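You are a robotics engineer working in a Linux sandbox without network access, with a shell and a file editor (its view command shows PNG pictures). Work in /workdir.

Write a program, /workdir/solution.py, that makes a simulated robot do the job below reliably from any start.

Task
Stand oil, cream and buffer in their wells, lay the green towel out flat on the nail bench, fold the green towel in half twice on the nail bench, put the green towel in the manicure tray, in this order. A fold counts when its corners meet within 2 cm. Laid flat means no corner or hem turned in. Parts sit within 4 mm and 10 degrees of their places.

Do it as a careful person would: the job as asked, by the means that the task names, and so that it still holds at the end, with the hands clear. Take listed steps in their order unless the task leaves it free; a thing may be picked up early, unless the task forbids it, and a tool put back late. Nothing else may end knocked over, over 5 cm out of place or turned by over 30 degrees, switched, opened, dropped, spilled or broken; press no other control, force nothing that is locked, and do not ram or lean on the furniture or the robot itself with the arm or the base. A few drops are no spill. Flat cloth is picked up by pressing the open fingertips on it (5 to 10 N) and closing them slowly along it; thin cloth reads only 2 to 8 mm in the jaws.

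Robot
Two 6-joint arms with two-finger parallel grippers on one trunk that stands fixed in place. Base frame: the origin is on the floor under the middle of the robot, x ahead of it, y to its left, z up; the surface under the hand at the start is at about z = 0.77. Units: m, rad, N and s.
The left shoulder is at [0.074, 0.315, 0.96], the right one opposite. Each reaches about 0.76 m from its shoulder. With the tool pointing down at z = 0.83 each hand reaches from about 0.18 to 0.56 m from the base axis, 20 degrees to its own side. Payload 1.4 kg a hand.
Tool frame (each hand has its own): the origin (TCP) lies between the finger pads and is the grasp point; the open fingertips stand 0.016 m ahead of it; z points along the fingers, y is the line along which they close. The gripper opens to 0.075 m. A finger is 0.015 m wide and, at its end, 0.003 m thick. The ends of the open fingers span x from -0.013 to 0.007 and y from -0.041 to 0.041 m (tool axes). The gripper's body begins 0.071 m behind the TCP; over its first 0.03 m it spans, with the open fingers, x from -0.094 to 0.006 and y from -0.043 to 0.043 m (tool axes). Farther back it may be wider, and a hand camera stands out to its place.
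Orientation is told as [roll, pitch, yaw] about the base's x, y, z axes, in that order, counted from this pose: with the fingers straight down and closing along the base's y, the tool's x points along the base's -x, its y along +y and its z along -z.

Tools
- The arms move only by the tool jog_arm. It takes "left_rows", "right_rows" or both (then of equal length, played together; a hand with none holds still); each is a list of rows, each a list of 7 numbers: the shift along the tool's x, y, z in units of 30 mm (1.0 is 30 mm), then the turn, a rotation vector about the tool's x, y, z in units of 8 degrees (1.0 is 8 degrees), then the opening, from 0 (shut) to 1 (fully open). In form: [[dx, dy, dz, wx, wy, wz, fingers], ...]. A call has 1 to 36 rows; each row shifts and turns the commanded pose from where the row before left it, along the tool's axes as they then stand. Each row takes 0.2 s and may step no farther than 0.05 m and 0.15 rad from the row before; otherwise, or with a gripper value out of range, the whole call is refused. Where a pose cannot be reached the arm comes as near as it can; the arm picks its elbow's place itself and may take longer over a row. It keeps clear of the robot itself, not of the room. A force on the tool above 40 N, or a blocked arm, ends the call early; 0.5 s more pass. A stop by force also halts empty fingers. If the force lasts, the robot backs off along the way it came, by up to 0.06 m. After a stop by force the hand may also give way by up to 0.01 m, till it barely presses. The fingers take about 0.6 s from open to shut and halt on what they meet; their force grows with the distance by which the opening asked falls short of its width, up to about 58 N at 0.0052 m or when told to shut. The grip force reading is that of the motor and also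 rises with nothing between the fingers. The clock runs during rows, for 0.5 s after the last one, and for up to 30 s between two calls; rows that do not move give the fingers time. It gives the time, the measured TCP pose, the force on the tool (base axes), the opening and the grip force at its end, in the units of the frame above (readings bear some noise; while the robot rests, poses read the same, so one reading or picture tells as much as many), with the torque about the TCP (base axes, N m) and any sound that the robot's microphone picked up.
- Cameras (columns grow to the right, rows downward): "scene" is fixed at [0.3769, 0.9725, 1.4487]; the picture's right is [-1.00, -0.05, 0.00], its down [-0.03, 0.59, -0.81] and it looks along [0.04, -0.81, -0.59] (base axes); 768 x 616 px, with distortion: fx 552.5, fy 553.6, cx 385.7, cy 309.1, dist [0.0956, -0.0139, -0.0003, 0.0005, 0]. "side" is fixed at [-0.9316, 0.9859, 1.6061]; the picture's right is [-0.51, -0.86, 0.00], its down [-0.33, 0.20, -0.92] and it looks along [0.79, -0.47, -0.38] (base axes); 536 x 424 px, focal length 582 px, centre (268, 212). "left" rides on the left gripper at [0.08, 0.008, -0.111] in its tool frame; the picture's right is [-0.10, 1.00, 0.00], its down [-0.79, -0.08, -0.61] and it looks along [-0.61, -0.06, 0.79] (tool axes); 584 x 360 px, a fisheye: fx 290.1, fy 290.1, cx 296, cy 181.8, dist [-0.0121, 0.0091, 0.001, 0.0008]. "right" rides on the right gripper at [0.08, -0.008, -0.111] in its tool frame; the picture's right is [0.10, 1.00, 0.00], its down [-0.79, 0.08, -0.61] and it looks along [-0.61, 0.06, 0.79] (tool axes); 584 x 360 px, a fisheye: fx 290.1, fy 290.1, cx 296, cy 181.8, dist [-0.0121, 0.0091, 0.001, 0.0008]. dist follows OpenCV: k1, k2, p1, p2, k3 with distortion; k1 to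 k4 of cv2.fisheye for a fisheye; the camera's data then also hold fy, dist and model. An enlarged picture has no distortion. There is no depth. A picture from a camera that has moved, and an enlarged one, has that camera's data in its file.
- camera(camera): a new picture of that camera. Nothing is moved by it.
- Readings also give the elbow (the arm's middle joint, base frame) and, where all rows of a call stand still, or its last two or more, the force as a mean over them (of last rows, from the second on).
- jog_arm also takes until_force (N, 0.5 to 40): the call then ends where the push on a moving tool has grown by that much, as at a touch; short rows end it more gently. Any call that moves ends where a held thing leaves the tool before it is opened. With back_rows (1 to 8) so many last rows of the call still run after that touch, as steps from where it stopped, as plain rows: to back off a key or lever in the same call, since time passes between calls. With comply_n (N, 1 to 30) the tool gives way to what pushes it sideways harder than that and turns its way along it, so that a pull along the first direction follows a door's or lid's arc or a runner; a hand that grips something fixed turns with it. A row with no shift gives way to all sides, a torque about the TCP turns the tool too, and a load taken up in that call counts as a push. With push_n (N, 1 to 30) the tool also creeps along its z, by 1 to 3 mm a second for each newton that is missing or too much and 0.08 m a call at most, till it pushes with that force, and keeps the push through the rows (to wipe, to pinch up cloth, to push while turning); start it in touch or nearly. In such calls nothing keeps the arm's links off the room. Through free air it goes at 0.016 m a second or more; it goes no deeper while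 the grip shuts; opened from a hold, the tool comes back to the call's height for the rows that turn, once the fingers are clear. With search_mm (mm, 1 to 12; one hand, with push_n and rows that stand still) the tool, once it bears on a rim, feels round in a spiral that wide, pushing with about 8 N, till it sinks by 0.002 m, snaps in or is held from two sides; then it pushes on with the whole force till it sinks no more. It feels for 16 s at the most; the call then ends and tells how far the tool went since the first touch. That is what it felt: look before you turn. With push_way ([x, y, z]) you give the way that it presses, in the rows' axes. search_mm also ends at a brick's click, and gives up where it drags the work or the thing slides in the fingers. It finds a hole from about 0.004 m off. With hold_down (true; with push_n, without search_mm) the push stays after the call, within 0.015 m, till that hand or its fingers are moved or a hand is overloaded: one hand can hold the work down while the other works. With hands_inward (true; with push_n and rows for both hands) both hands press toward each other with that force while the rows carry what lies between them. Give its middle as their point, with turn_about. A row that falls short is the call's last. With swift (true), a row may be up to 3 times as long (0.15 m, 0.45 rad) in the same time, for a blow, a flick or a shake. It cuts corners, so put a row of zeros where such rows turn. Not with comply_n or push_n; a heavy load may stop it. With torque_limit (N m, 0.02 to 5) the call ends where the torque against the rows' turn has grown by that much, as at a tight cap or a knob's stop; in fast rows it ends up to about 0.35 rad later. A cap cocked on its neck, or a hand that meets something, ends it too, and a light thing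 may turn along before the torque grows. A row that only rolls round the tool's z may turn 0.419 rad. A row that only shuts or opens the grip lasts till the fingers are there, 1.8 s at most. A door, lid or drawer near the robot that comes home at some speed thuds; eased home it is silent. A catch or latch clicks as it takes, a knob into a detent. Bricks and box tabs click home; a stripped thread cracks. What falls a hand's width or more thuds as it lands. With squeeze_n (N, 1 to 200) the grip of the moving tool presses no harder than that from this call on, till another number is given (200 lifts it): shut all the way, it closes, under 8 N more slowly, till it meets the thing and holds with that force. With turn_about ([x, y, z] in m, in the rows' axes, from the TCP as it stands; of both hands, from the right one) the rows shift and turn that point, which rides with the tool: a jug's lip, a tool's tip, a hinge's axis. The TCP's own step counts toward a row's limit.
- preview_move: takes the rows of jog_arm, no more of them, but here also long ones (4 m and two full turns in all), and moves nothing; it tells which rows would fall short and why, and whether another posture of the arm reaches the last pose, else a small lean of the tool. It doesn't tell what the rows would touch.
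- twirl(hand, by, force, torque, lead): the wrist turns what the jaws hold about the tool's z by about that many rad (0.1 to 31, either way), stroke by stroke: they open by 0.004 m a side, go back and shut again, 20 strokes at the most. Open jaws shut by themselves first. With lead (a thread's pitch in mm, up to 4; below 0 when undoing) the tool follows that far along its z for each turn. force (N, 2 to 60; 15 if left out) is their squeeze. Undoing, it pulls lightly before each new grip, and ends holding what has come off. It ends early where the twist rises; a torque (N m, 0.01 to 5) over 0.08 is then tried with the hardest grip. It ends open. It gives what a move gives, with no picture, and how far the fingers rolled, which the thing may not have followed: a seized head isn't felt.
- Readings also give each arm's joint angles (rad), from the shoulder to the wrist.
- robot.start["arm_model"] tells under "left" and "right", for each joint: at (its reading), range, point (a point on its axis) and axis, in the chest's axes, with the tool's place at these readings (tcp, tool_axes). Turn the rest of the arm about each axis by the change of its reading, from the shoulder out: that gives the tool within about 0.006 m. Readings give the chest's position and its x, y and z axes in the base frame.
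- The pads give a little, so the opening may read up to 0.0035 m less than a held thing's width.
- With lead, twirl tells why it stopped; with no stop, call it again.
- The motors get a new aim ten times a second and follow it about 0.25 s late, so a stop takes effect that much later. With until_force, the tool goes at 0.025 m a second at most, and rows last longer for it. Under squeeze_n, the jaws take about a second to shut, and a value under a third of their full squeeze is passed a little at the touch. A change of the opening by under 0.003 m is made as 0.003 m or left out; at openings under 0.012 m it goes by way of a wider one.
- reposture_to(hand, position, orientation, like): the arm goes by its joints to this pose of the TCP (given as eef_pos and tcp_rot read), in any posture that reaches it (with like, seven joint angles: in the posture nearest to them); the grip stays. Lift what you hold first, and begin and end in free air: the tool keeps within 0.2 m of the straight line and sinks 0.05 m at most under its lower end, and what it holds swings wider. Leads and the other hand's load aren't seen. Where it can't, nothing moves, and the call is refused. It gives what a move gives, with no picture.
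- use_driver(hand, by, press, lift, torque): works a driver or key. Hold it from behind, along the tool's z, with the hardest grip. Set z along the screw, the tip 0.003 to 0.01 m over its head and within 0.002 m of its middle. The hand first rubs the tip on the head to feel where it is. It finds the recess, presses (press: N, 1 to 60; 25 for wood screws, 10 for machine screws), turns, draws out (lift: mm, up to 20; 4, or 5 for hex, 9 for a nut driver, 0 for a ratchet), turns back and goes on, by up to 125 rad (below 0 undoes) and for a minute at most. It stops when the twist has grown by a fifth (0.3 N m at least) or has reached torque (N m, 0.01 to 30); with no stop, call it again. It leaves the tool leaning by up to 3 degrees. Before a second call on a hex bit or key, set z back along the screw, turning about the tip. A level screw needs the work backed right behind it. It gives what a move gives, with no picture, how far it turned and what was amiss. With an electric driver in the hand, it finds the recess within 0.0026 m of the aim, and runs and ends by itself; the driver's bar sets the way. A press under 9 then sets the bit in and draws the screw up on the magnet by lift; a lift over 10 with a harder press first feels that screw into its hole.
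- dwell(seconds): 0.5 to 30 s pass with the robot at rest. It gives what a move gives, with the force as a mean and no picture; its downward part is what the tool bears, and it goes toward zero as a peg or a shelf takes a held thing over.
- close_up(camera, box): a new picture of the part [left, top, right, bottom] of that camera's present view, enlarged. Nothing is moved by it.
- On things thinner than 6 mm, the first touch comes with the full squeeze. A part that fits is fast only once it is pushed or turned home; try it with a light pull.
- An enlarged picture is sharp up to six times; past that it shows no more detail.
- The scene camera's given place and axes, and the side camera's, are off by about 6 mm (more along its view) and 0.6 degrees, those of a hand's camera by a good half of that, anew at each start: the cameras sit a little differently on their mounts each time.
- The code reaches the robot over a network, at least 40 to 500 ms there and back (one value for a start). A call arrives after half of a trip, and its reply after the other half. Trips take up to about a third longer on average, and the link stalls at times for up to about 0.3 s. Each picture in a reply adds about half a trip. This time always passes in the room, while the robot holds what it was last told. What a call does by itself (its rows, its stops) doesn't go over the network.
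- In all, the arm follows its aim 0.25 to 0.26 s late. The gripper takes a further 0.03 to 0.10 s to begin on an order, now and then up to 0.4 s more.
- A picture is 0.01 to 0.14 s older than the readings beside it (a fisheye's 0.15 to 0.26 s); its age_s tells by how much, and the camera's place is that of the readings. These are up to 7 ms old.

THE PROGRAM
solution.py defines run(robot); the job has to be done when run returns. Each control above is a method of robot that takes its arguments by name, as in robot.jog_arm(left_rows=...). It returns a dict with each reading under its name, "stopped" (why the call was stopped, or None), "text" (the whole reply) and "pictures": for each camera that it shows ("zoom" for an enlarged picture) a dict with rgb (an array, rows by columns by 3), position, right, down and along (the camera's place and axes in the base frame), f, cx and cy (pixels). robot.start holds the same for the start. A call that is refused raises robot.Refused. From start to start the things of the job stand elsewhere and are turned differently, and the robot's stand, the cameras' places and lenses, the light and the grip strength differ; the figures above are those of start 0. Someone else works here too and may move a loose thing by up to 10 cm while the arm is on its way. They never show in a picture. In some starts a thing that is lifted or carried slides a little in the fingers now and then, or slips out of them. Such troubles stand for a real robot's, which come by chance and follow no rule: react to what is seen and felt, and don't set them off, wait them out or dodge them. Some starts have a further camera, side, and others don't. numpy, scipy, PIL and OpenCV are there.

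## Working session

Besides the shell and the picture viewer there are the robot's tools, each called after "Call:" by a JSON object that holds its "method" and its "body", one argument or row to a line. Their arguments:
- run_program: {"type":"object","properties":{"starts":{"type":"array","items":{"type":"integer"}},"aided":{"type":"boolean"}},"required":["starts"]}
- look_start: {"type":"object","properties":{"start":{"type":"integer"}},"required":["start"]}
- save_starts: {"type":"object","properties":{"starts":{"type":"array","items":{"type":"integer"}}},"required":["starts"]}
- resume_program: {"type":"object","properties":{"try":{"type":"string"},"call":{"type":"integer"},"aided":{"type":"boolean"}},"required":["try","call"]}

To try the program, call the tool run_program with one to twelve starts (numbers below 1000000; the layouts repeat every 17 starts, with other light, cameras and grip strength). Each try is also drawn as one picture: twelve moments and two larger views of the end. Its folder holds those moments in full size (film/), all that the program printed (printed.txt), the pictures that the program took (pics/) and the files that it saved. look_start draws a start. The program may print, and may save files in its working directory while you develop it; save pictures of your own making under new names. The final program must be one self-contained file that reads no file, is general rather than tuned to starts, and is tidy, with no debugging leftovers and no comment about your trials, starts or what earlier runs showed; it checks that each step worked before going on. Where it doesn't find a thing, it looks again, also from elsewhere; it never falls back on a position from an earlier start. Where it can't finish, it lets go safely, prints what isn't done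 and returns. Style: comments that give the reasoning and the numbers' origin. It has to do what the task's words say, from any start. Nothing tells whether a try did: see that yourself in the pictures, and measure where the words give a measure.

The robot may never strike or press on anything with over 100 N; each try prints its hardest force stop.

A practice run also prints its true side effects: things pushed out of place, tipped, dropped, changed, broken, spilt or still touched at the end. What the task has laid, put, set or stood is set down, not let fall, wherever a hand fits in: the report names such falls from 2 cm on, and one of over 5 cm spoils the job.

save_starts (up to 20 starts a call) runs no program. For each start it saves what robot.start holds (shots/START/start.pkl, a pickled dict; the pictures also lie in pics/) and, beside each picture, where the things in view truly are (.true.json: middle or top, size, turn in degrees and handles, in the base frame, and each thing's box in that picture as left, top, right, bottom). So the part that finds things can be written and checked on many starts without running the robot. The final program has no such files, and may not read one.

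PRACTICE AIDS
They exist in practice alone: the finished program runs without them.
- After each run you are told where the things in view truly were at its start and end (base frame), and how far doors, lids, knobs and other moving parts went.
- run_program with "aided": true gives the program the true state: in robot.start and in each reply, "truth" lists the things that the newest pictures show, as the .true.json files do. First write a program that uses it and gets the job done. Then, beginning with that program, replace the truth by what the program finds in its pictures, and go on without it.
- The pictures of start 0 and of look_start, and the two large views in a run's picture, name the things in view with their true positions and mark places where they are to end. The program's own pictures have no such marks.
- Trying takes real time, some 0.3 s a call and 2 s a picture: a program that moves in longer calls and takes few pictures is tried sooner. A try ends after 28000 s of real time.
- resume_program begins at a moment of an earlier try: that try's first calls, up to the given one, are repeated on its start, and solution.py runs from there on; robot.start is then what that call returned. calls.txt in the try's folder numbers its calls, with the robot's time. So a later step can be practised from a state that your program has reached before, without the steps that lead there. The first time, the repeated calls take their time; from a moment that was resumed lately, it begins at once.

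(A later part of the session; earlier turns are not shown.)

View /workdir/v/a.png

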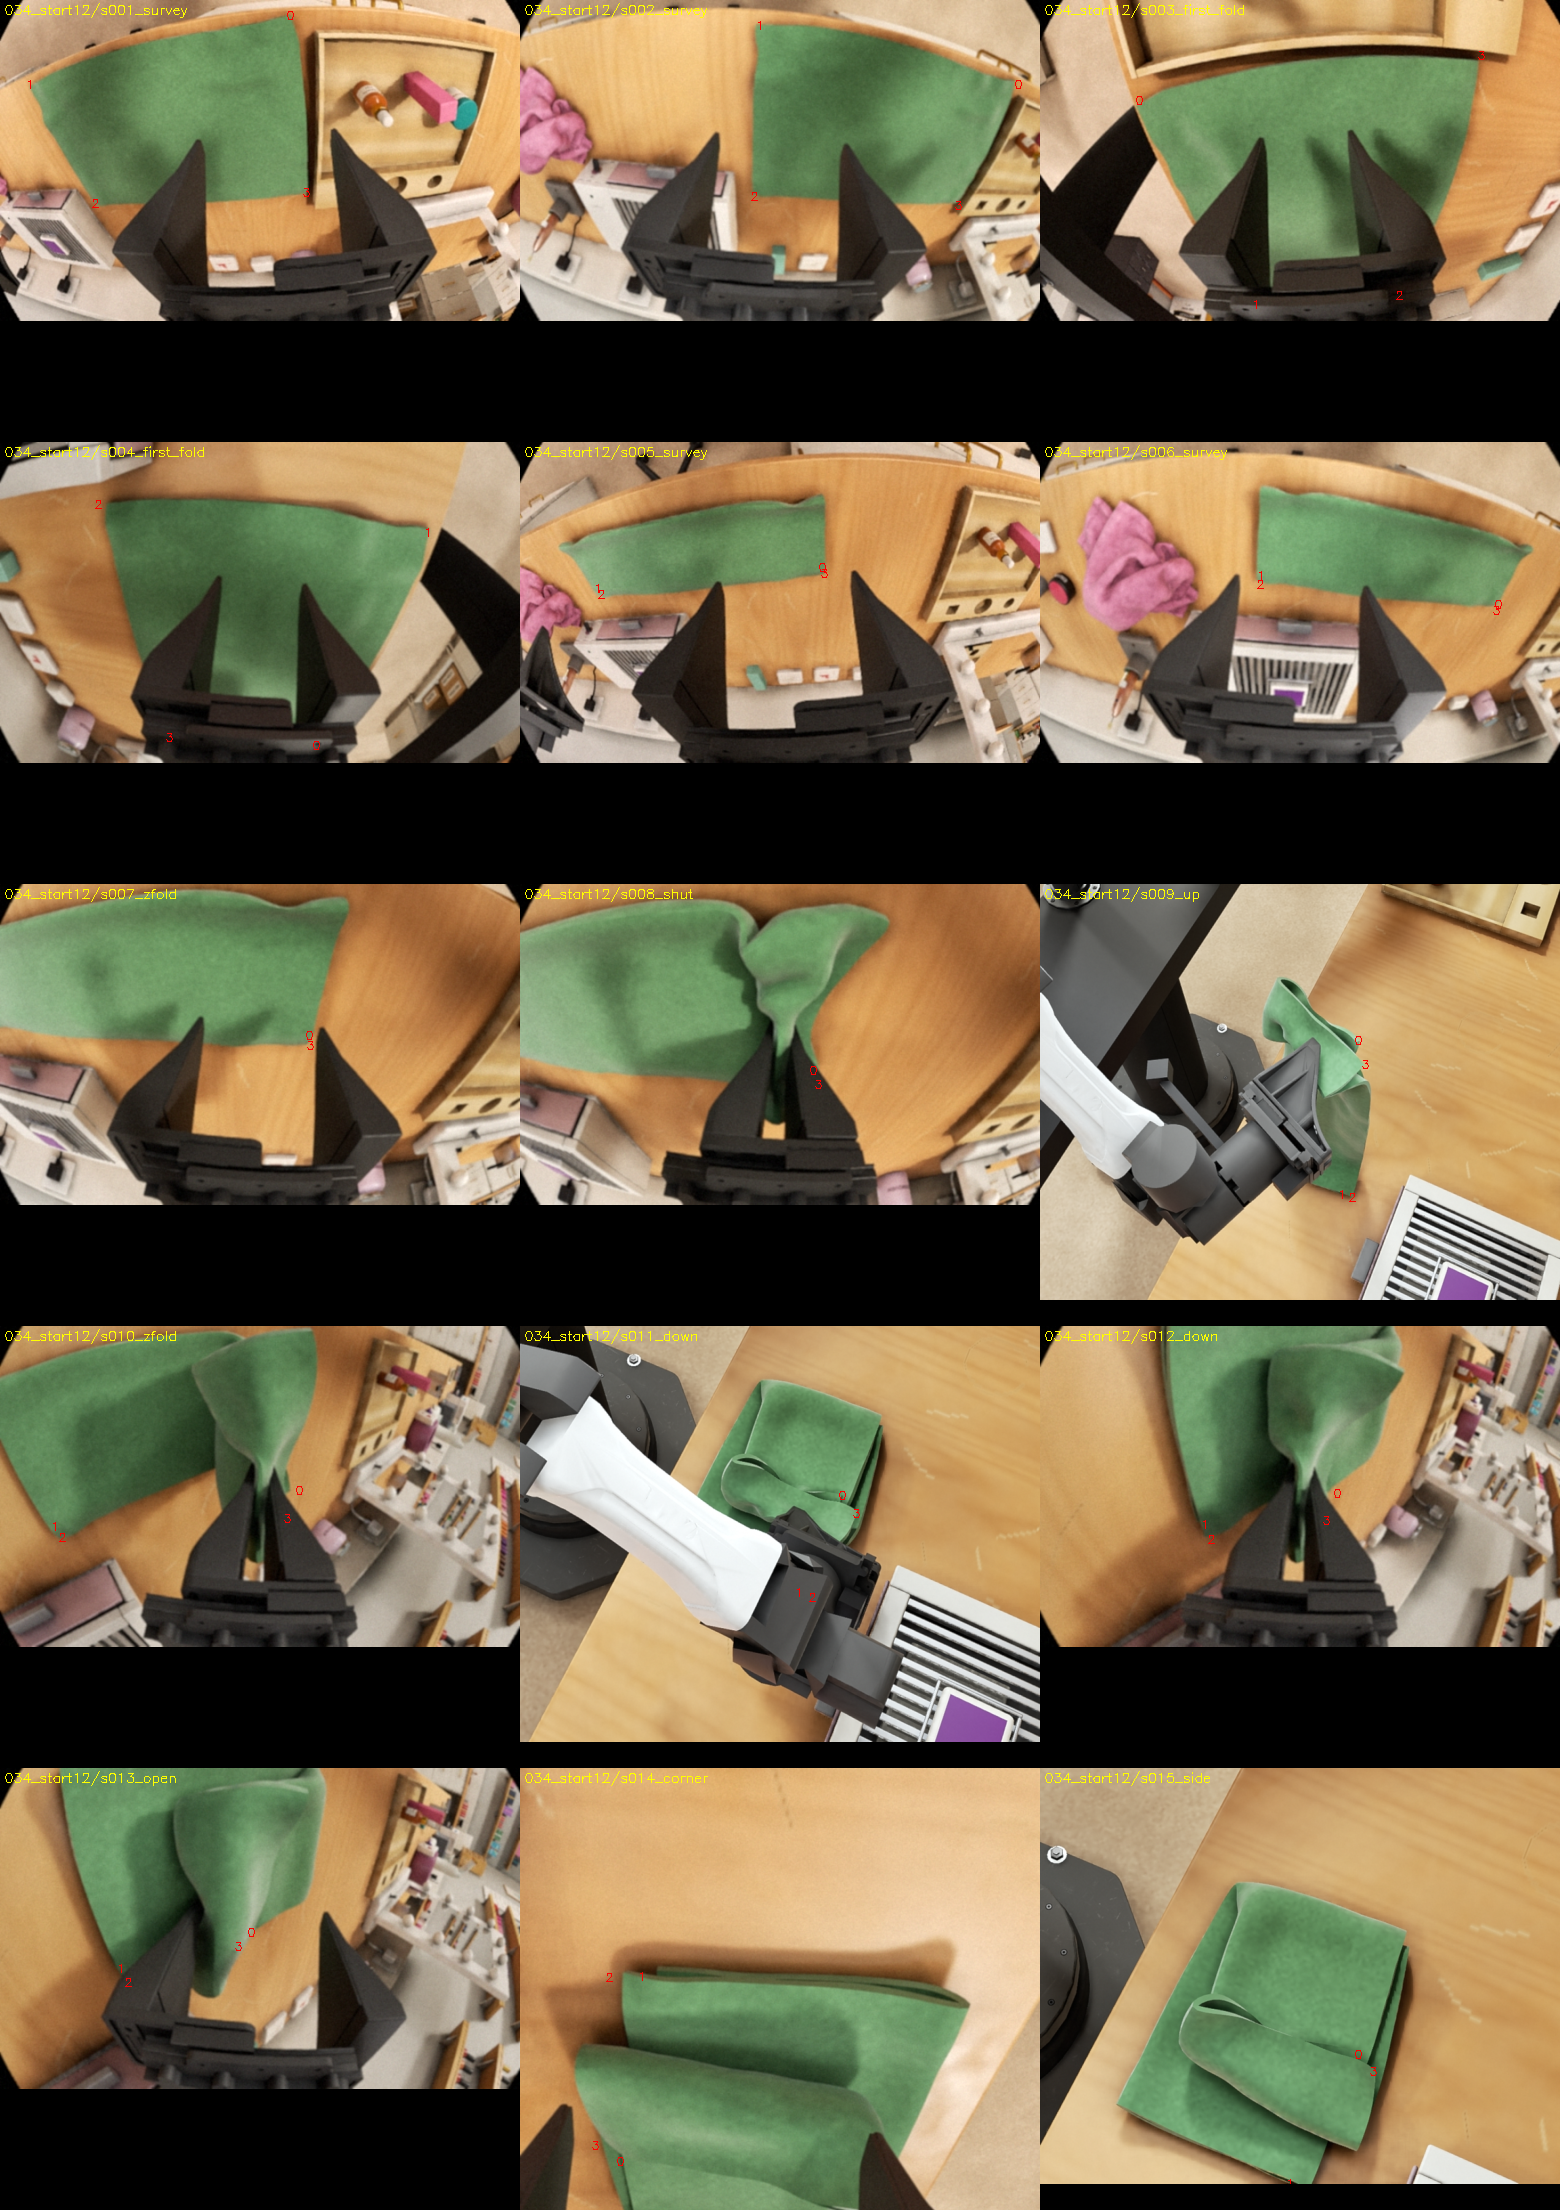

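```bash
cd /workdir; cat src/k_fold.py
```

```text
class Folder:
    """Folds the flat towel twice and puts it in the tray."""

    OPENING = 0.048
    INSET = 0.03    # how far from the short hems the first fold is pinched
    LEAN = 0.35

    def __init__(self, spreader):
        self.spreader, self.hands, self.rig, self.bench = spreader, spreader.hands, spreader.rig, spreader.bench
        # The once folded towel is laid where the right hand reaches both its ends, clear of the tray.
        self.home = np.array([self.bench.edge + 0.09, min(-0.155, self.bench.tray_side - LONG / 2 - 0.042)])

    @staticmethod
    def axes(cloth):
        """The middle of the towel's rectangle, the way of its longer sides (to the left), and its length and width."""
        a, b, c, _ = corners = cloth.rectangle()
        long, short = sorted([a - b, c - b], key=np.linalg.norm, reverse=True)
        return corners.mean(0), unit(long) * np.sign(long[1]), np.linalg.norm(long), np.linalg.norm(short)

    def hover(self, places, opening, height=0.05):
        """Bring the open fingers over places, each given with the tool's axes."""
        for arm in places:
            arm.grip = opening / 0.075
        self.hands.travel({arm: self.hands.slanted(arm, at(xy, BENCH_Z + height), R) for arm, (xy, R) in places.items()}, 0.9)

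    def lift(self, plans, height, least, press=Hands.PRESS):
        """Pinch up the towel where its top lies so high; the jaws have to read at least so much."""
        hands = self.hands
        hands.holding = {arm: np.zeros(2) for arm in hands.take(plans, press, BENCH_Z + height, 0.0015)}
        if min(arm.gap for arm in plans) < least:
            raise Lost("the towel does not come up in the fingers")

    def first_fold(self, cloth):
        """Long hem onto long hem, with both hands.

        A pinch leaves a ripple that would spoil the corners' meeting, so the towel is pinched on the line of the fold.
        Lifted, its halves hang side by side with their corners free, and they are drawn down onto the bench together.
        """
        hands, rig = self.hands, self.rig
        middle, along, _, _ = self.axes(cloth)
        ahead = way(heading(along) - np.pi / 2)
        places = {}
        for arm in rig.arms:
            xy = middle + arm.side * along * (LONG / 2 - self.INSET)
            places[arm] = xy, hands.steady(arm, [at(xy, BENCH_Z + h) for h in (-0.01, 0.03)], heading(-arm.side * along))
        self.hover(places, self.OPENING)
        for arm, (xy, R) in places.items():
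            centre = Cloth([rig.look(arm)]).centre(xy, ahead, 0.018)
            C = corners(); ends = C[np.argsort(C[:, 1] * arm.side)[2:], :2]  #DEV
            log(' centre', arm.name, mm(centre - xy), 'true', mm(np.dot(ends.mean(0) - centre, ahead)), mm(dist(*ends)))
            places[arm] = centre, R
        self.lift({arm: (xy, R, (0, 0)) for arm, (xy, R) in places.items()}, 0.003, 0.003)
        span, depth = dist(*(xy for xy, _ in places.values())), SHORT / 2 - self.OPENING / 2
        routes = {}
        for arm, (xy, R) in places.items():
            end, R = np.array([self.bench.edge + 0.04, self.home[1] + arm.side * span / 2]), rot_z(-heading(ahead)) @ R
            # The way down is shallow while the hems touch, so that both halves trail and neither can splay forward.
            routes[arm] = [hands.slanted(arm, at(xy, BENCH_Z + depth + 0.045), places[arm][1])] + [
                hands.slanted(arm, at(end + [back, 0], BENCH_Z + h), R, lean) for back, h, lean in (
                    (depth + 0.08, depth + 0.05, self.LEAN), (depth + 0.075, depth + 0.035, self.LEAN),
                    (depth - 0.005, depth - 0.025, self.LEAN), (0.06, 0.035, self.LEAN), (0.035, 0.016, self.LEAN), (0, 0.012, self.LEAN))]
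        hands.convey({arm: route[:2] for arm, route in routes.items()}, 0.12, rest=3)
        log(' hangs', [mm(a.gap) for a in rig.arms], [mm(a.tip()) for a in rig.arms], [round(np.degrees(a.lean())) for a in rig.arms], tw())
        hands.convey({arm: route[2:] for arm, route in routes.items()}, 0.1)
        log(' down', [mm(a.tip()) for a in rig.arms], tw())
        hands.release(rig.arms, 0.04)

    def see_strip(self):
        return self.hands.survey({arm: self.home + [0, 0.16 * arm.side] for arm in self.rig.arms}, CLOTH_Z + 0.003, 0.0)

    def second_fold(self, cloth, opening=0.07, outside=0.01, press=0.018, inset=0.04, tilt=0.8):
        """Short hem onto short hem: the right hand turns the left half over like a page, and the other stays as it lies."""
        hands, rig, arm = self.hands, self.rig, self.rig.right
        along = self.axes(cloth)[1]
        start, goal = (cloth.extreme(rot_z(-side * np.pi / 4)[:2, :2] @ along * side) for side in (1, -1))
        along = unit(start - goal)
        ahead = way(heading(along) - np.pi / 2)
        yaw, xy = heading(ahead), start - inset * ahead - along * (opening / 2 - outside)
        first = -0.05 * (outside > 0)
        lean = hands.least_lean(arm, [(at(xy + 0.01 * along, BENCH_Z + h), yaw, first) for h in (-0.01, 0.04)])
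        R = hands.tilted(yaw, lean, first)
        rig.park(rig.left)
        self.hover({arm: (xy, R)}, opening)
        near = Cloth([rig.look(arm)], CLOTH_Z + 0.003)
        start = near.extreme(ahead + along, start, 0.05)
        xy = near.border(xy - 0.02 * along, along, 0.012) - along * (opening / 2 - outside)
        self.lift({arm: (xy, R, -along * opening / 2)}, 0.005, 0.006, press)
        spot = hands.pinched[arm]
        over = lambda xy, h, tilt: hands.pose(at(xy, BENCH_Z + h), hands.tilted(yaw, lean, tilt))
        # By as much as the hand fell short of its sweep, the towel has been dragged to the left.
        dragged = opening / 2 - np.dot(xy - spot, along)
        end = goal + along * (dragged + opening - outside - 0.017) + ahead * (np.dot(spot - start, ahead) - 0.004)
        log(' dragged', mm(dragged), tw(), snap(rig, 'lifted', None, around(arm.tip(), -0.04, 0.02)))
        # The arc keeps inside the circle round the fold, so that the lower half is never pulled at.
        route = [over(spot + s * (end - spot), h, share * tilt) for s, h, share in (
            (0.15, 0.055, 0), (0.4, 0.08, 0), (0.6, 0.08, 0), (0.82, 0.06, 0.6), (0.94, 0.035, 1), (1, 0.016, 1))]
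        hands.convey({arm: route[:3]}, 0.1)
        log(' mid', mm(arm.gap), tw(), snap(rig, 'mid', None, around(arm.tip(), -0.08, 0.02)))
        if arm.gap < 0.006:
            hands.convey({arm: route[1::-1] + [over(spot, 0.02, 0)]}, 0.1)
            raise Lost("a layer slipped from the fingers")
        hands.convey({arm: route[3:]}, 0.1)
        rig.settle({arm: route[-1]}, 0.003, 1)
        log(' down', mm(arm.gap), mm(arm.tip() - at(end, BENCH_Z)), tw(), snap(rig, 'down', None, around(arm.tip(), -0.02, 0.02)))
        # Freed, the pinched hem springs open. The lower finger is then drawn out from under it.
        hands.release([arm], opening, {arm: UP}, at(-opening * along, 0.01))

    def see_packet(self):
        return self.hands.survey({self.rig.right: self.home - [0, 0.1]}, CLOTH_Z + 0.008, 0.0)

    def into_tray(self, cloth, tray, opening=0.055):
        """Take the packet by its fold, which holds all layers together, and draw it over the rim into the open part."""
        hands, rig, arm = self.hands, self.rig, self.rig.left
        middle, along, length, _ = self.axes(cloth)
        ahead = way(heading(along) - np.pi / 2)
        # One finger stands on the bench beside the fold and pushes it up against the other, which pins the packet.
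        yaw, xy = heading(ahead), middle + along * (length / 2 + 0.012 - opening / 2)
        lean = hands.least_lean(arm, [(at(xy - along * back, BENCH_Z + h), yaw, -0.28)
                                      for back in (0, 0.04) for h in (-0.01, 0.04)])
        R = hands.tilted(yaw, lean, -0.28)
        rig.park(rig.right)
        self.hover({arm: (xy, R)}, opening, 0.06)
        near = Cloth([rig.look(arm)], BENCH_Z + 0.014)
        seen = near.border(xy - 0.03 * along, along, 0.02) + along * (0.012 - opening / 2)
        log(' fold', mm(seen - xy), 'lean', round(np.degrees(lean)))
        self.lift({arm: (seen, R, -along * opening / 2)}, 0.008, 0.006)
        lengthwise = way(wrap(tray.yaw - np.pi / 4, np.pi) + np.pi / 4)
        goal, put = tray.to_base(tray.OPEN_MIDDLE)[:2], heading(lengthwise) - np.pi / 2
        route = [hands.pose(at(hands.pinched[arm] + 0.05 * along, BENCH_Z + 0.05), R)] + [
            hands.pose(at(goal + s * lengthwise, BENCH_Z + h), hands.tilted(put, lean, -0.28))
            for s, h in ((-0.25, 0.06), (-0.17, 0.065), (0.0, 0.06), (0.06, 0.045), (0.075, 0.022))]
        hands.convey({arm: route[:4]}, 0.12)
        log(' enters', mm(arm.gap), tw(), snap(rig, 'enter', None, around(arm.tip() - [0, 0.07, 0], -0.06, 0.0)))
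        hands.convey({arm: route[4:]}, 0.1)
        log(' down', mm(arm.tip()), tw(), snap(rig, 'down', arm))
        hands.release([arm], 0.035, {arm: at(lengthwise, 0)})
        return hands.survey({arm: goal}, tray.FLOOR + 0.009)
```

```bash
cd /workdir && cat src/i_pinch.py; for r in 019 020 021 022 023 024 025 026 027 028 029 030 031 032 033; do echo == $r; for d in runs/${r}_*; do grep -hE 'pairs|free|corners|took|press|shut' $d/log.txt | sed 's/np.float64//g; s/array//g' | cut -c1-170 | tail -n +6 | head -0; done; done 2>/dev/null | head -0
```

```text
# ------------------------------------------------------------------------------------- handling the towel

class Hands:
    """The moves that the work on the towel is made of. Places are those of the fingertips."""

    EMPTY = 0.0012      # shut on nothing the jaws read 0; each layer of towel adds 1.8 mm
    MOST_LEAN = 0.75    # rad: with the tips on the bench, more lean would bring the camera within 2 cm of it
    PRESS = 0.014       # the arm gives about 2 mm to a newton, so this much lag is the 5 to 10 N a pinch needs
    OPENING = 0.048     # the towel is too stiff to buckle between fingers much closer than this

    def __init__(self, rig, bench, solids):
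        self.rig, self.bench, self.solids = rig, bench, solids
        self.holding = {}   # for each arm that holds the towel: where it was pinched, from the corner
        self.pinched = {}   # for each arm: where its fingertips last shut

    @staticmethod
    def pose(tip, R):
        return np.asarray(tip) - R @ TIP, R

    def travel(self, goals, height=0.94):
        if self.rig.travel(goals, height=height, rest=2):
            raise Lost("an arm was stopped on its way")

    def survey(self, places, z=CLOTH_Z, yaw=None):
        """Look at a place on the bench with each of these arms, from 0.3 m above it."""
        goals = {}
        for arm, xy in places.items():
            arm.grip, goals[arm] = 1.0, arm.view_of(xy, arm.outward(xy) if yaw is None else yaw)
        self.travel(goals)
        return Cloth([self.rig.look(arm) for arm in goals], z)

    def overview(self):
        """The towel as the scene camera sees it, with the arms out of the way."""
        self.rig.park()
        return Cloth([self.rig.look(None, [self.bench.place(u, v) for u in (-0.05, 0.42) for v in (-0.55, 0.3)])])

    def grasp(self, arm, cloth, point, opening, chord, margin=0.007):
        """A pinch as near to a point as both fingertips still stand on the towel, closing along a chord if it can."""
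        around = point + Plan((-0.06, -0.06), (0.06, 0.06), 0.001).xy.reshape(-1, 2)
        options = []
        for turn in np.radians(np.arange(-60, 61, 15)):
            yaw = wrap(heading(chord) + np.pi / 2 + turn - arm.outward(point), np.pi) + arm.outward(point)
            tips = [around + k * way(yaw + np.pi / 2) * (opening / 2 + 0.002) for k in (-1, 0, 1)]
            inside = np.min([np.minimum(cloth.plan.value(cloth.inside, xy), xy[:, 0] - self.bench.edge - 0.004)
                             for xy in tips], 0)
            far = np.linalg.norm(around - point, axis=1) + (inside < margin)
            xy = around[np.argmin(far)]
            for lean in np.arange(0, self.MOST_LEAN, 0.025) if far.min() < 1 else ():
                poses = [self.pose(at(xy + shift * unit(chord), BENCH_Z + h), aim(yaw, lean))
                         for shift in (0, opening / 2 + 0.01) for h in (-0.01, 0.1)]
                if min(arm.room(*pose) for pose in poses) > 0.02:
                    if clearance(hand_points(poses[0][0] + 0.01 * UP, poses[0][1], opening), self.solids) > 0.004:
                        options.append((far.min() + 0.02 * lean + 0.03 * abs(turn), xy, aim(yaw, lean)))
                    break
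        if not options:
            raise Lost("the %s hand finds no pinch there" % arm.name)
        return min(options, key=lambda option: option[0])[1:]

    def pinch(self, cloth, wanted):
        """Pinch up the towel at corners.

        wanted gives for each arm the corner, the way it points, and the way the towel will be stretched from it.
        """
        rig = self.rig
        for attempt in range(3):
            opening = self.OPENING + 0.01 * attempt
            todo = {arm: want for arm, want in wanted.items() if arm not in self.holding}
            above = {}
            for arm, (corner, _, chord) in todo.items():
                xy, R = self.grasp(arm, cloth, corner, opening, chord)
                arm.grip, above[arm] = opening / 0.075, self.pose(at(xy, BENCH_Z + 0.07), R)
            self.travel(above, 0 if attempt else 0.92)
            plans, offsets = {}, {}
            for arm, (corner, pointing, chord) in todo.items():
                near = Cloth([rig.look(arm)])
                corner = near.extreme(pointing, corner, 0.06)
                xy, R = self.grasp(arm, near, corner, opening, chord)
                # The finger on the towel's side stays put and the other one sweeps the corner toward it.
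                sweep = unit(R[:2, 1]) * np.dot(R[:2, 1], unit(chord)) * opening / 2
                plans[arm], offsets[arm] = (xy, R, sweep), xy + sweep - corner
                log(' corner', arm.name, mm(corner), 'true off', mm(off_corner(corner)), 'pinch off', mm(xy - corner), 'taken', mm(offsets[arm]))
            self.holding.update({arm: offsets[arm] for arm in self.take(plans)})
            if all(arm in self.holding for arm in wanted):
                return
        raise Lost("the towel does not come up in the fingers")

    def take(self, plans, press=PRESS, z=CLOTH_Z, within=0.003):
        """Press the open fingertips on the towel, shut them slowly and lift a little. Returns the arms that hold it.

        plans gives for each arm the place, the tool's axes, and how far the hand moves while it shuts.
        """
        rig = self.rig
        poses = lambda height: {arm: self.pose(at(xy, z + height), R) for arm, (xy, R, _) in plans.items()}
        rig.move(poses(0.015), speed=0.12)
        rig.settle(poses(0.015), within, 2)
        self.press(poses(0), press)
        for a in plans: log(' press', a.name, mm(a.tip() - at(plans[a][0], BENCH_Z)), a.force, 'lean %.0f yaw %.0f open %.0f' % (np.degrees(a.lean()), np.degrees(a.yaw()), a.gap * 1000))
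        # Rows that only shut the fingers wait for them by themselves; after rows that also move, they need time.
        waits = 3 if any(np.any(sweep) for _, _, sweep in plans.values()) else 1
        commands, grips, shares = {}, {}, np.r_[np.linspace(0.1, 0.8, 8), np.ones(waits)]
        for arm, (_, _, sweep) in plans.items():
            p, R = arm.pose()
            step = arm.solve(p + at(sweep, -0.001), R) - arm.q
            commands[arm] = [arm.command + step * t for t in shares]
            grips[arm] = arm.grip * (1 - shares)
        stopped = rig.play(commands, grips)
        for _ in range(3):
            stopped = stopped and rig.fingers({arm: 0.0 for arm in plans})
        self.pinched = {arm: arm.tip()[:2] for arm in plans}
        for a in plans: log(' shut', a.name, mm(a.tip() - at(plans[a][0], BENCH_Z)), mm(a.gap), snap(rig, 'shut', a))
        rig.move({arm: self.pose(arm.tip() + [0, 0, 0.025], R) for arm, (_, R, _) in plans.items()}, speed=0.1)
        log(' took', [(a.name, mm(a.gap)) for a in plans], tw())
        return [arm for arm in plans if arm.gap > self.EMPTY]

    def press(self, poses, lag):
        """Go down until each tool trails its command by this much, wherever the surface turns out to be."""
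        paths = {arm: [arm.solve(p + [0, 0, z], R) for z in np.linspace(0.011, -lag, 6)] for arm, (p, R) in poses.items()}
        self.rig.follow(paths, free=False)
        depth = {arm: lag for arm in poses}
        for _ in range(3):
            more = {}
            for arm, (p, R) in poses.items():
                missing = lag - (arm.pose()[0][2] - (p[2] - depth[arm]))
                if missing > 0.003:
                    step = arm.solve(p - [0, 0, depth[arm] + missing], R) - arm.solve(p - [0, 0, depth[arm]], R)
                    more[arm], depth[arm] = [arm.command + step] * 2, depth[arm] + missing
            if not more or self.rig.play(more):
                return

    def carry(self, routes, speed=0.2, rest=1):
        """Move the fingertips through places, each given with the yaw wanted there (None: the arm's own line)."""
        goals = {}
        for arm, route in routes.items():
            goals[arm], p0, yaw0, lean0 = [], arm.tip(), arm.yaw(), arm.lean()
            for leg, (p1, yaw1) in enumerate(route):
                yaw1 = yaw0 + wrap((arm.outward(p1) if yaw1 is None else yaw1) - yaw0)
                for t in np.linspace(0, 1, 7)[1:]:
                    tip = p0 + t * (np.asarray(p1) - p0)
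                    R = arm.tool_at(tip, yaw0 + t * (yaw1 - yaw0), lean0 * (1 - t) * (leg == 0))
                    goals[arm].append(self.pose(tip, R))
                p0, yaw0 = np.asarray(p1), yaw1
        self.convey(goals, speed, rest)

    def convey(self, goals, speed, rest=1):
        """Move through poses with the towel in the fingers."""
        stopped = self.rig.move(goals, speed=speed, rest=rest)
        if any(arm.gap < self.EMPTY for arm in self.holding):
            raise Lost("the towel slipped from the fingers")
        if stopped:
            raise Lost("a move with the towel was stopped")

    def steady(self, arm, tips, yaw):
        """The most upright axes with which the fingertips reach all these places, so that what they hold is not tilted."""
        return aim(yaw, self.least_lean(arm, [(tip, yaw, 0.0) for tip in tips]))

    @staticmethod
    def tilted(yaw, lean, tilt):
        """Tool axes that are leant, and then tilted toward the side of the left finger."""
        return rot_z(yaw) @ rot_x(tilt) @ aim(0, lean)

    def least_lean(self, arm, stops):
        """The least lean that does for all these places of the fingertips, each with its yaw and tilt."""
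        for lean in np.arange(0, self.MOST_LEAN, 0.025):
            if min(arm.room(*self.pose(tip, self.tilted(yaw, lean, tilt))) for tip, yaw, tilt in stops) > 0.02:
                return lean
        raise Lost("a place is out of the %s arm's reach" % arm.name)

    def slanted(self, arm, tip, R, least=0.0):
        """The tool's pose with the fingertips at a place, tilted outward from these axes as little as the arm needs."""
        for tilt in np.arange(least, 1.2, 0.02):
            pose = self.pose(tip, rot_y(-tilt) @ R)
            if arm.room(*pose) > 0.02:
                return pose
        raise Lost("a place is out of the %s arm's reach" % arm.name)

    def span(self, length):
        """The distance between the hands at which a hem of this length, held at its corners, is just taut."""
        return length - sum(np.linalg.norm(offset) for offset in self.holding.values())

    def stretched(self, span, stations, speed=0.15, rest=1, middle=0.0):
        """Carry the towel through places (u, h) with the hands side by side, so far apart."""
        # Beyond 0.18 m from the bench's middle a hand would meet the extractor or the tray.
        self.carry({arm: [(self.bench.place(u, middle + arm.side * min(span / 2, 0.18), h), 0.0) for u, h in stations]
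                    for arm in self.rig.arms}, speed, rest)

    def release(self, arms, opening=0.026, toward=None, away=(0, 0, 0)):
        """Open the fingers, draw them away and lift them clear.

        A hand for which toward has a direction moves that way as it opens, so that its other finger stays put.
        """
        rig, commands, grips = self.rig, {}, {}
        for arm in arms:
            p, R = arm.pose()
            side = np.sign(np.dot(R[:, 1], toward[arm])) if toward else 0
            step = arm.solve(p + side * R[:, 1] * opening / 2, R) - arm.q
            commands[arm] = arm.lead([arm.q + step * t for t in np.linspace(0, 1, 6)[1:]])
            grips[arm] = np.linspace(0, opening / 0.075, 6)[1:]
            self.holding.pop(arm, None)
        if rig.play(commands, grips):
            rig.fingers({arm: opening / 0.075 for arm in arms})
        if any(away): log(' open', tw(), snap(rig, 'open', arms[0]))
        poses = {arm: (arm.pose()[0] + away, arm.pose()[1]) for arm in arms}
        rig.move({arm: [(p, R), rig.raised(arm, p, R, p[2] + 0.07)] for arm, (p, R) in poses.items()}, speed=0.15)

    def put_down(self):
        """Lower whatever is still held onto the middle of the bench and let go."""
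        self.holding = {arm: np.zeros(2) for arm in self.rig.arms if self.EMPTY < arm.gap < 0.03 and arm.grip < 0.1}
        arms = list(self.holding)
        if len(arms) == 1:
            self.rig.park(self.rig.other(arms[0]))
        try:
            if arms:
                self.carry({arm: [(self.bench.place(0.14, 0.12 * arm.side, 0.03), None)] for arm in arms})
        except Lost:
            pass    # it is being let go anyway
        if arms:
            self.release(arms)
```

```bash
cd /workdir && for r in 020 021 022 023 024 025 026 027 028 029 030 031 032 033 034; do for d in runs/${r}_*; do echo == $d; grep -hE 'pairs|hangs|centre' $d/log.txt | sed 's/np.float64//g; s/array//g' | cut -c18-190 | head -5; awk '/def first_fold/,/def see_strip|def second/' $d/solution.py | grep -E 'depth \+|depth -|LEAN|0.012|release' | cut -c1-190 | head -7; grep -E '^    LEAN' $d/solution.py; done; done 2>/dev/null
```

```text
== runs/020_start12
 centre left [-3.7 -0. ] 273.1 true 2.2 272.4
 centre right [-7.7 -0.1] 261.8 true 7.0 264.1
 hangs [(4.5), (5.6)] [([312.4, 197. , 908.6]), ([ 316.2, -142.6,  909.2])] [[296, 230, 19], [305, -180, 23], [311, -176, 24], [303, 230, 20]] open 0.11 top 0.929  
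pairs 03:[-3, -1, 6] 12:[-6, 0, 6] max 412
 centre left [-0.   2.3] 421.4 true -0.6
        hands.release(rig.arms, 0.04)
== runs/021_start12
 centre left [-3.7 -0. ] 273.1 true 2.2 272.4
 centre right [-7.4 -0.1] 262.4 true 6.6 264.1
 hangs [(5.0), (5.0)] [([563.1, 201.2, 904.1]), ([ 566.1, -137.3,  901.7])] [[559, 235, 12], [567, -171, 12], [573, -169, 14], [565, 236, 14]] open 0.12 top 0.920  
pairs 03:[-8, -2, -4] 12:[-8, -3, -4] max 416
 centre left [-0.   1.6] 431.6 true 0.0
        hands.release(rig.arms, 0.04)
== runs/022_start12
 centre left [-3.7 -0. ] 273.1 true 2.1 272.4
 centre right [-7.4 -0.1] 262.4 true 6.6 264.1
 hangs [(4.5), (4.5)] [([565.2, 200.6, 905.4]), ([ 565.9, -137.1,  901.1])] [[558, 234, 14], [567, -171, 11], [572, -170, 13], [564, 234, 16]] open 0.12 top 0.921  
pairs 03:[-9, 0, -4] 12:[-7, -2, -4] max 413
 centre left [-0.   2.1] 434.9 true -0.4
        hands.release(rig.arms, 0.04)
== runs/023_start12
 centre left [-3.7 -0. ] true 2.0 272.4
 centre right [-5.9 -0. ] true 6.8 264.1
 hangs [(4.8), (5.0)] [([552.8,  77.3, 911.5]), ([ 550.3, -259.5,  901.4])] [21, 19] [[550, 113, 21], [543, -290, 12], [550, -287, 14], [556, 114, 24]] open 0.14 top 0.928
pairs 03:[-10, -4, -2] 12:[-6, -2, -4] max 414
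pairs 03:[-51, 126, 5] 12:[-6, -5, -2] 01:[-45, 112, 23] 32:[0, -19, 16] max 136
            routes[arm] = [hands.slanted(arm, at(xy, BENCH_Z + depth + 0.02), places[arm][1])] + [
                    (depth + 0.05, depth + 0.025), (depth + 0.04, depth + 0.01), (depth - 0.025, depth - 0.025),
                    (0.03, 0.035), (0, 0.012))]
        hands.release(rig.arms, 0.04)
== runs/024_start12
 centre left [-3.7 -0. ] true 2.2 272.4
 centre right [-7.4 -0.1] true 6.6 264.1
 hangs [(4.8), (5.0)] [([552.1,  52. , 913. ]), ([ 551.2, -285.8,  900.5])] [20, 19] [[546, 86, 22], [543, -315, 10], [549, -315, 15], [552, 88, 25]] open 0.14 top 0.929
pairs 03:[-7, -1, -4] 12:[-7, -3, -4] max 414
pairs 03:[-7, 23, 18] 12:[-7, -3, -3] 01:[0, 55, 34] 32:[0, 29, 13] max 65
            routes[arm] = [hands.slanted(arm, at(xy, BENCH_Z + depth + 0.02), places[arm][1])] + [
                    (depth + 0.05, depth + 0.025), (depth + 0.04, depth + 0.01), (depth - 0.025, depth - 0.025),
                    (0.03, 0.035), (0, 0.012))]
        hands.release(rig.arms, 0.04)
== runs/025_start12
            routes[arm] = [hands.slanted(arm, at(xy, BENCH_Z + depth + 0.02), places[arm][1])] + [
                    (depth + 0.05, depth + 0.025), (depth + 0.04, depth + 0.01), (depth - 0.025, depth - 0.025),
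                    (0.03, 0.035), (0, 0.012))]
        hands.release(rig.arms, 0.04)
== runs/026_start12
 centre left [-3.7 -0. ] true 2.2 272.4
 centre right [-8.  -0.1] true 7.3 264.1
 hangs [(4.5), (4.8)] [([550.7,  52.9, 913.6]), ([ 550.5, -285.8,  900.5])] [20, 19] [[541, 87, 23], [546, -317, 10], [552, -315, 13], [547, 88, 26]] open 0.11 top 0.930
pairs 03:[-11, -3, 0] 12:[-7, -2, -4] max 415
pairs 03:[2, 33, 7] 12:[-7, -2, -4] 01:[12, 32, 23] 32:[3, -3, 12] max 41
            routes[arm] = [hands.slanted(arm, at(xy, BENCH_Z + depth + 0.02), places[arm][1])] + [
                    (depth + 0.05, depth + 0.025), (depth + 0.04, depth + 0.01), (depth - 0.025, depth - 0.025),
                    (0.03, 0.035), (0, 0.012))]
        hands.release(rig.arms, 0.04)
== runs/027_start12
 centre left [-4.4 -0. ] true 2.8 272.4
 centre right [-7.4 -0.1] true 6.6 264.1
 hangs [(4.5), (4.8)] [([551.4,  51.7, 909.6]), ([ 550.1, -285.2,  902.4])] [20, 19] [[542, 84, 18], [541, -317, 13], [548, -315, 16], [548, 85, 21]] open 0.14 top 0.926
pairs 03:[-8, -3, -3] 12:[-8, -4, -3] max 415
            routes[arm] = [hands.slanted(arm, at(xy, BENCH_Z + depth + 0.02), places[arm][1])] + [
                    (depth + 0.05, depth + 0.025), (depth + 0.04, depth + 0.01), (depth - 0.025, depth - 0.025),
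                    (0.03, 0.035), (0, 0.012))]
        hands.release(rig.arms, 0.04)
== runs/028_start12
 centre left [-3.8 -0. ] true 2.2 272.4
 centre right [-7.4 -0.1] true 6.6 264.1
 hangs [(5.3), (3.6)] [([552.3,  51.5, 913.2]), ([ 547.7, -285.2,  897.4])] [21, 18] [[549, 94, 25], [501, -312, 3], [549, -316, 28], [571, 89, 43]] open 0.20 top 0.932
pairs 03:[6, 13, -6] 12:[-24, 8, -21] max 418
 centre [-6.8 12.9] true -7.5 [15.3 -8.  16.3  9.8] lean 0
            routes[arm] = [hands.slanted(arm, at(xy, BENCH_Z + depth + 0.02), places[arm][1])] + [
                    (depth + 0.05, depth + 0.025), (depth + 0.04, depth + 0.01), (depth - 0.025, depth - 0.025),
                    (0.03, 0.035), (0, 0.012))]
        hands.release(rig.arms, 0.04)
== runs/029_start12
 centre left [-3. -0.] true 1.5 272.4
 centre right [-7.7 -0.1] true 7.0 264.1
 hangs [(5.0), (4.5)] [([572.9,  52.6, 929.7]), ([ 575.2, -285. ,  917.3])] [27, 19] [[589, 103, 58], [560, -305, 9], [568, -313, 49], [610, 93, 66]] open 0.14 top 0.956
pairs 03:[-7, 10, -3] 12:[31, 10, 1] max 423
 centre [ -6.4 -25.7] true 30.6 [ 6.7 39.8  9.  13.8] lean 0
            routes[arm] = [hands.slanted(arm, at(xy, BENCH_Z + depth + 0.045), places[arm][1])] + [
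                    (depth + 0.08, depth + 0.05), (depth + 0.075, depth + 0.035), (depth - 0.025, depth - 0.025),
                    (0.03, 0.035), (0, 0.012))]
        hands.release(rig.arms, 0.04)
== runs/030_start12
 centre left [-3. -0.] true 1.4 272.4
 centre right [-7.7 -0.1] true 7.0 264.1
 hangs [(3.9), (3.9)] [([582.5,  49.6, 937.1]), ([ 578.9, -285.5,  921.7])] [28, 18] [[569, 80, 46], [549, -315, 35], [557, -315, 42], [576, 81, 50]] open 0.13 top 0.952
pairs 03:[-10, -3, -2] 12:[-9, -3, -3] max 414
 centre [-6.7 -2.4] true 5.8 [42.6 47.4 56.3 52.6] lean 0
            routes[arm] = [hands.slanted(arm, at(xy, BENCH_Z + depth + 0.045), places[arm][1])] + [
                    (depth + 0.08, depth + 0.05), (depth + 0.075, depth + 0.035), (depth - 0.025, depth - 0.025),
                    (0.03, 0.035), (0, 0.012))]
        hands.release(rig.arms, 0.04)
== runs/031_start12
 centre left [-3.3 -0. ] true 1.8 272.4
 centre right [-7.4 -0.1] true 6.6 264.1
 hangs [(3.6), (3.9)] [([578.9,  51.7, 926.2]), ([ 575.7, -286.1,  925.2])] [27, 18] [[575, 84, 34], [561, -322, 37], [567, -322, 46], [581, 86, 37]] open 0.11 top 0.942
pairs 03:[-9, -2, -2] 12:[-6, -1, -4] max 415
 centre [-5.7 -1.5] true 5.3 [17.9 28.5 34.4 26.8] lean 0
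            routes[arm] = [hands.slanted(arm, at(xy, BENCH_Z + depth + 0.045), places[arm][1])] + [
                    (depth + 0.08, depth + 0.05), (depth + 0.075, depth + 0.035), (depth - 0.025, depth - 0.025),
                    (0.03, 0.035), (0, 0.012))]
        hands.release(rig.arms, 0.04)
== runs/032_start12
 centre left [-3.7 -0. ] true 2.2 272.4
 centre right [-7.4 -0.1] true 6.6 264.1
 hangs [(3.6), (3.9)] [([547.7,  54.2, 925.3]), ([ 549.2, -284.1,  918.6])] [47, 47] [[539, 83, 34], [545, -316, 29], [552, -314, 33], [546, 85, 38]] open 0.13 top 0.939
pairs 03:[-12, -3, 0] 12:[-12, -2, -2] max 414
            routes[arm] = [hands.slanted(arm, at(xy, BENCH_Z + depth + 0.045), places[arm][1])] + [
                    (depth + 0.05, depth + 0.045, self.LEAN), (depth + 0.045, depth + 0.025, self.LEAN),
                    (depth - 0.03, depth - 0.03, self.LEAN), (0.03, 0.035, 0.55), (0, 0.012, 0.35))]
        hands.release(rig.arms, 0.04)
    LEAN = 0.85
== runs/033_start12
 centre left [-3.8 -0. ] true 2.2 272.4
 centre right [-7.7 -0.1] true 7.0 264.1
 hangs [(3.9), (3.9)] [([578.6,  52.6, 931.9]), ([ 578.4, -285.6,  922.7])] [34, 32] [[572, 85, 40], [549, -316, 37], [557, -315, 42], [578, 88, 45]] open 0.13 top 0.948
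pairs 03:[-8, -4, -3] 12:[-9, -3, -3] max 416
            routes[arm] = [hands.slanted(arm, at(xy, BENCH_Z + depth + 0.045), places[arm][1])] + [
                    (depth + 0.08, depth + 0.05, self.LEAN), (depth + 0.075, depth + 0.035, self.LEAN),
                    (depth - 0.005, depth - 0.025, self.LEAN), (0.06, 0.035, self.LEAN), (0.035, 0.014, self.LEAN), (0, 0.012, 0.5))]
        hands.release(rig.arms, 0.04)
    LEAN = 0.6
== runs/034_start12
 centre left [-3.7 -0. ] true 2.2 272.4
 centre right [-7.4 -0.1] true 6.6 264.1
 hangs [(3.6), (3.6)] [([579.6,  11.2, 930.9]), ([ 579.1, -325.4,  928.6])] [34, 19] [[574, 42, 38], [566, -362, 42], [573, -360, 46], [580, 44, 42]] open 0.12 top 0.949
pairs 03:[-12, -3, 0] 12:[-13, 0, -1] max 415
            routes[arm] = [hands.slanted(arm, at(xy, BENCH_Z + depth + 0.045), places[arm][1])] + [
                    (depth + 0.08, depth + 0.05, self.LEAN), (depth + 0.075, depth + 0.035, self.LEAN),
                    (depth - 0.005, depth - 0.025, self.LEAN), (0.06, 0.035, self.LEAN), (0.035, 0.016, self.LEAN), (0, 0.012, self.LEAN))]
        hands.release(rig.arms, 0.04)
    LEAN = 0.35
```

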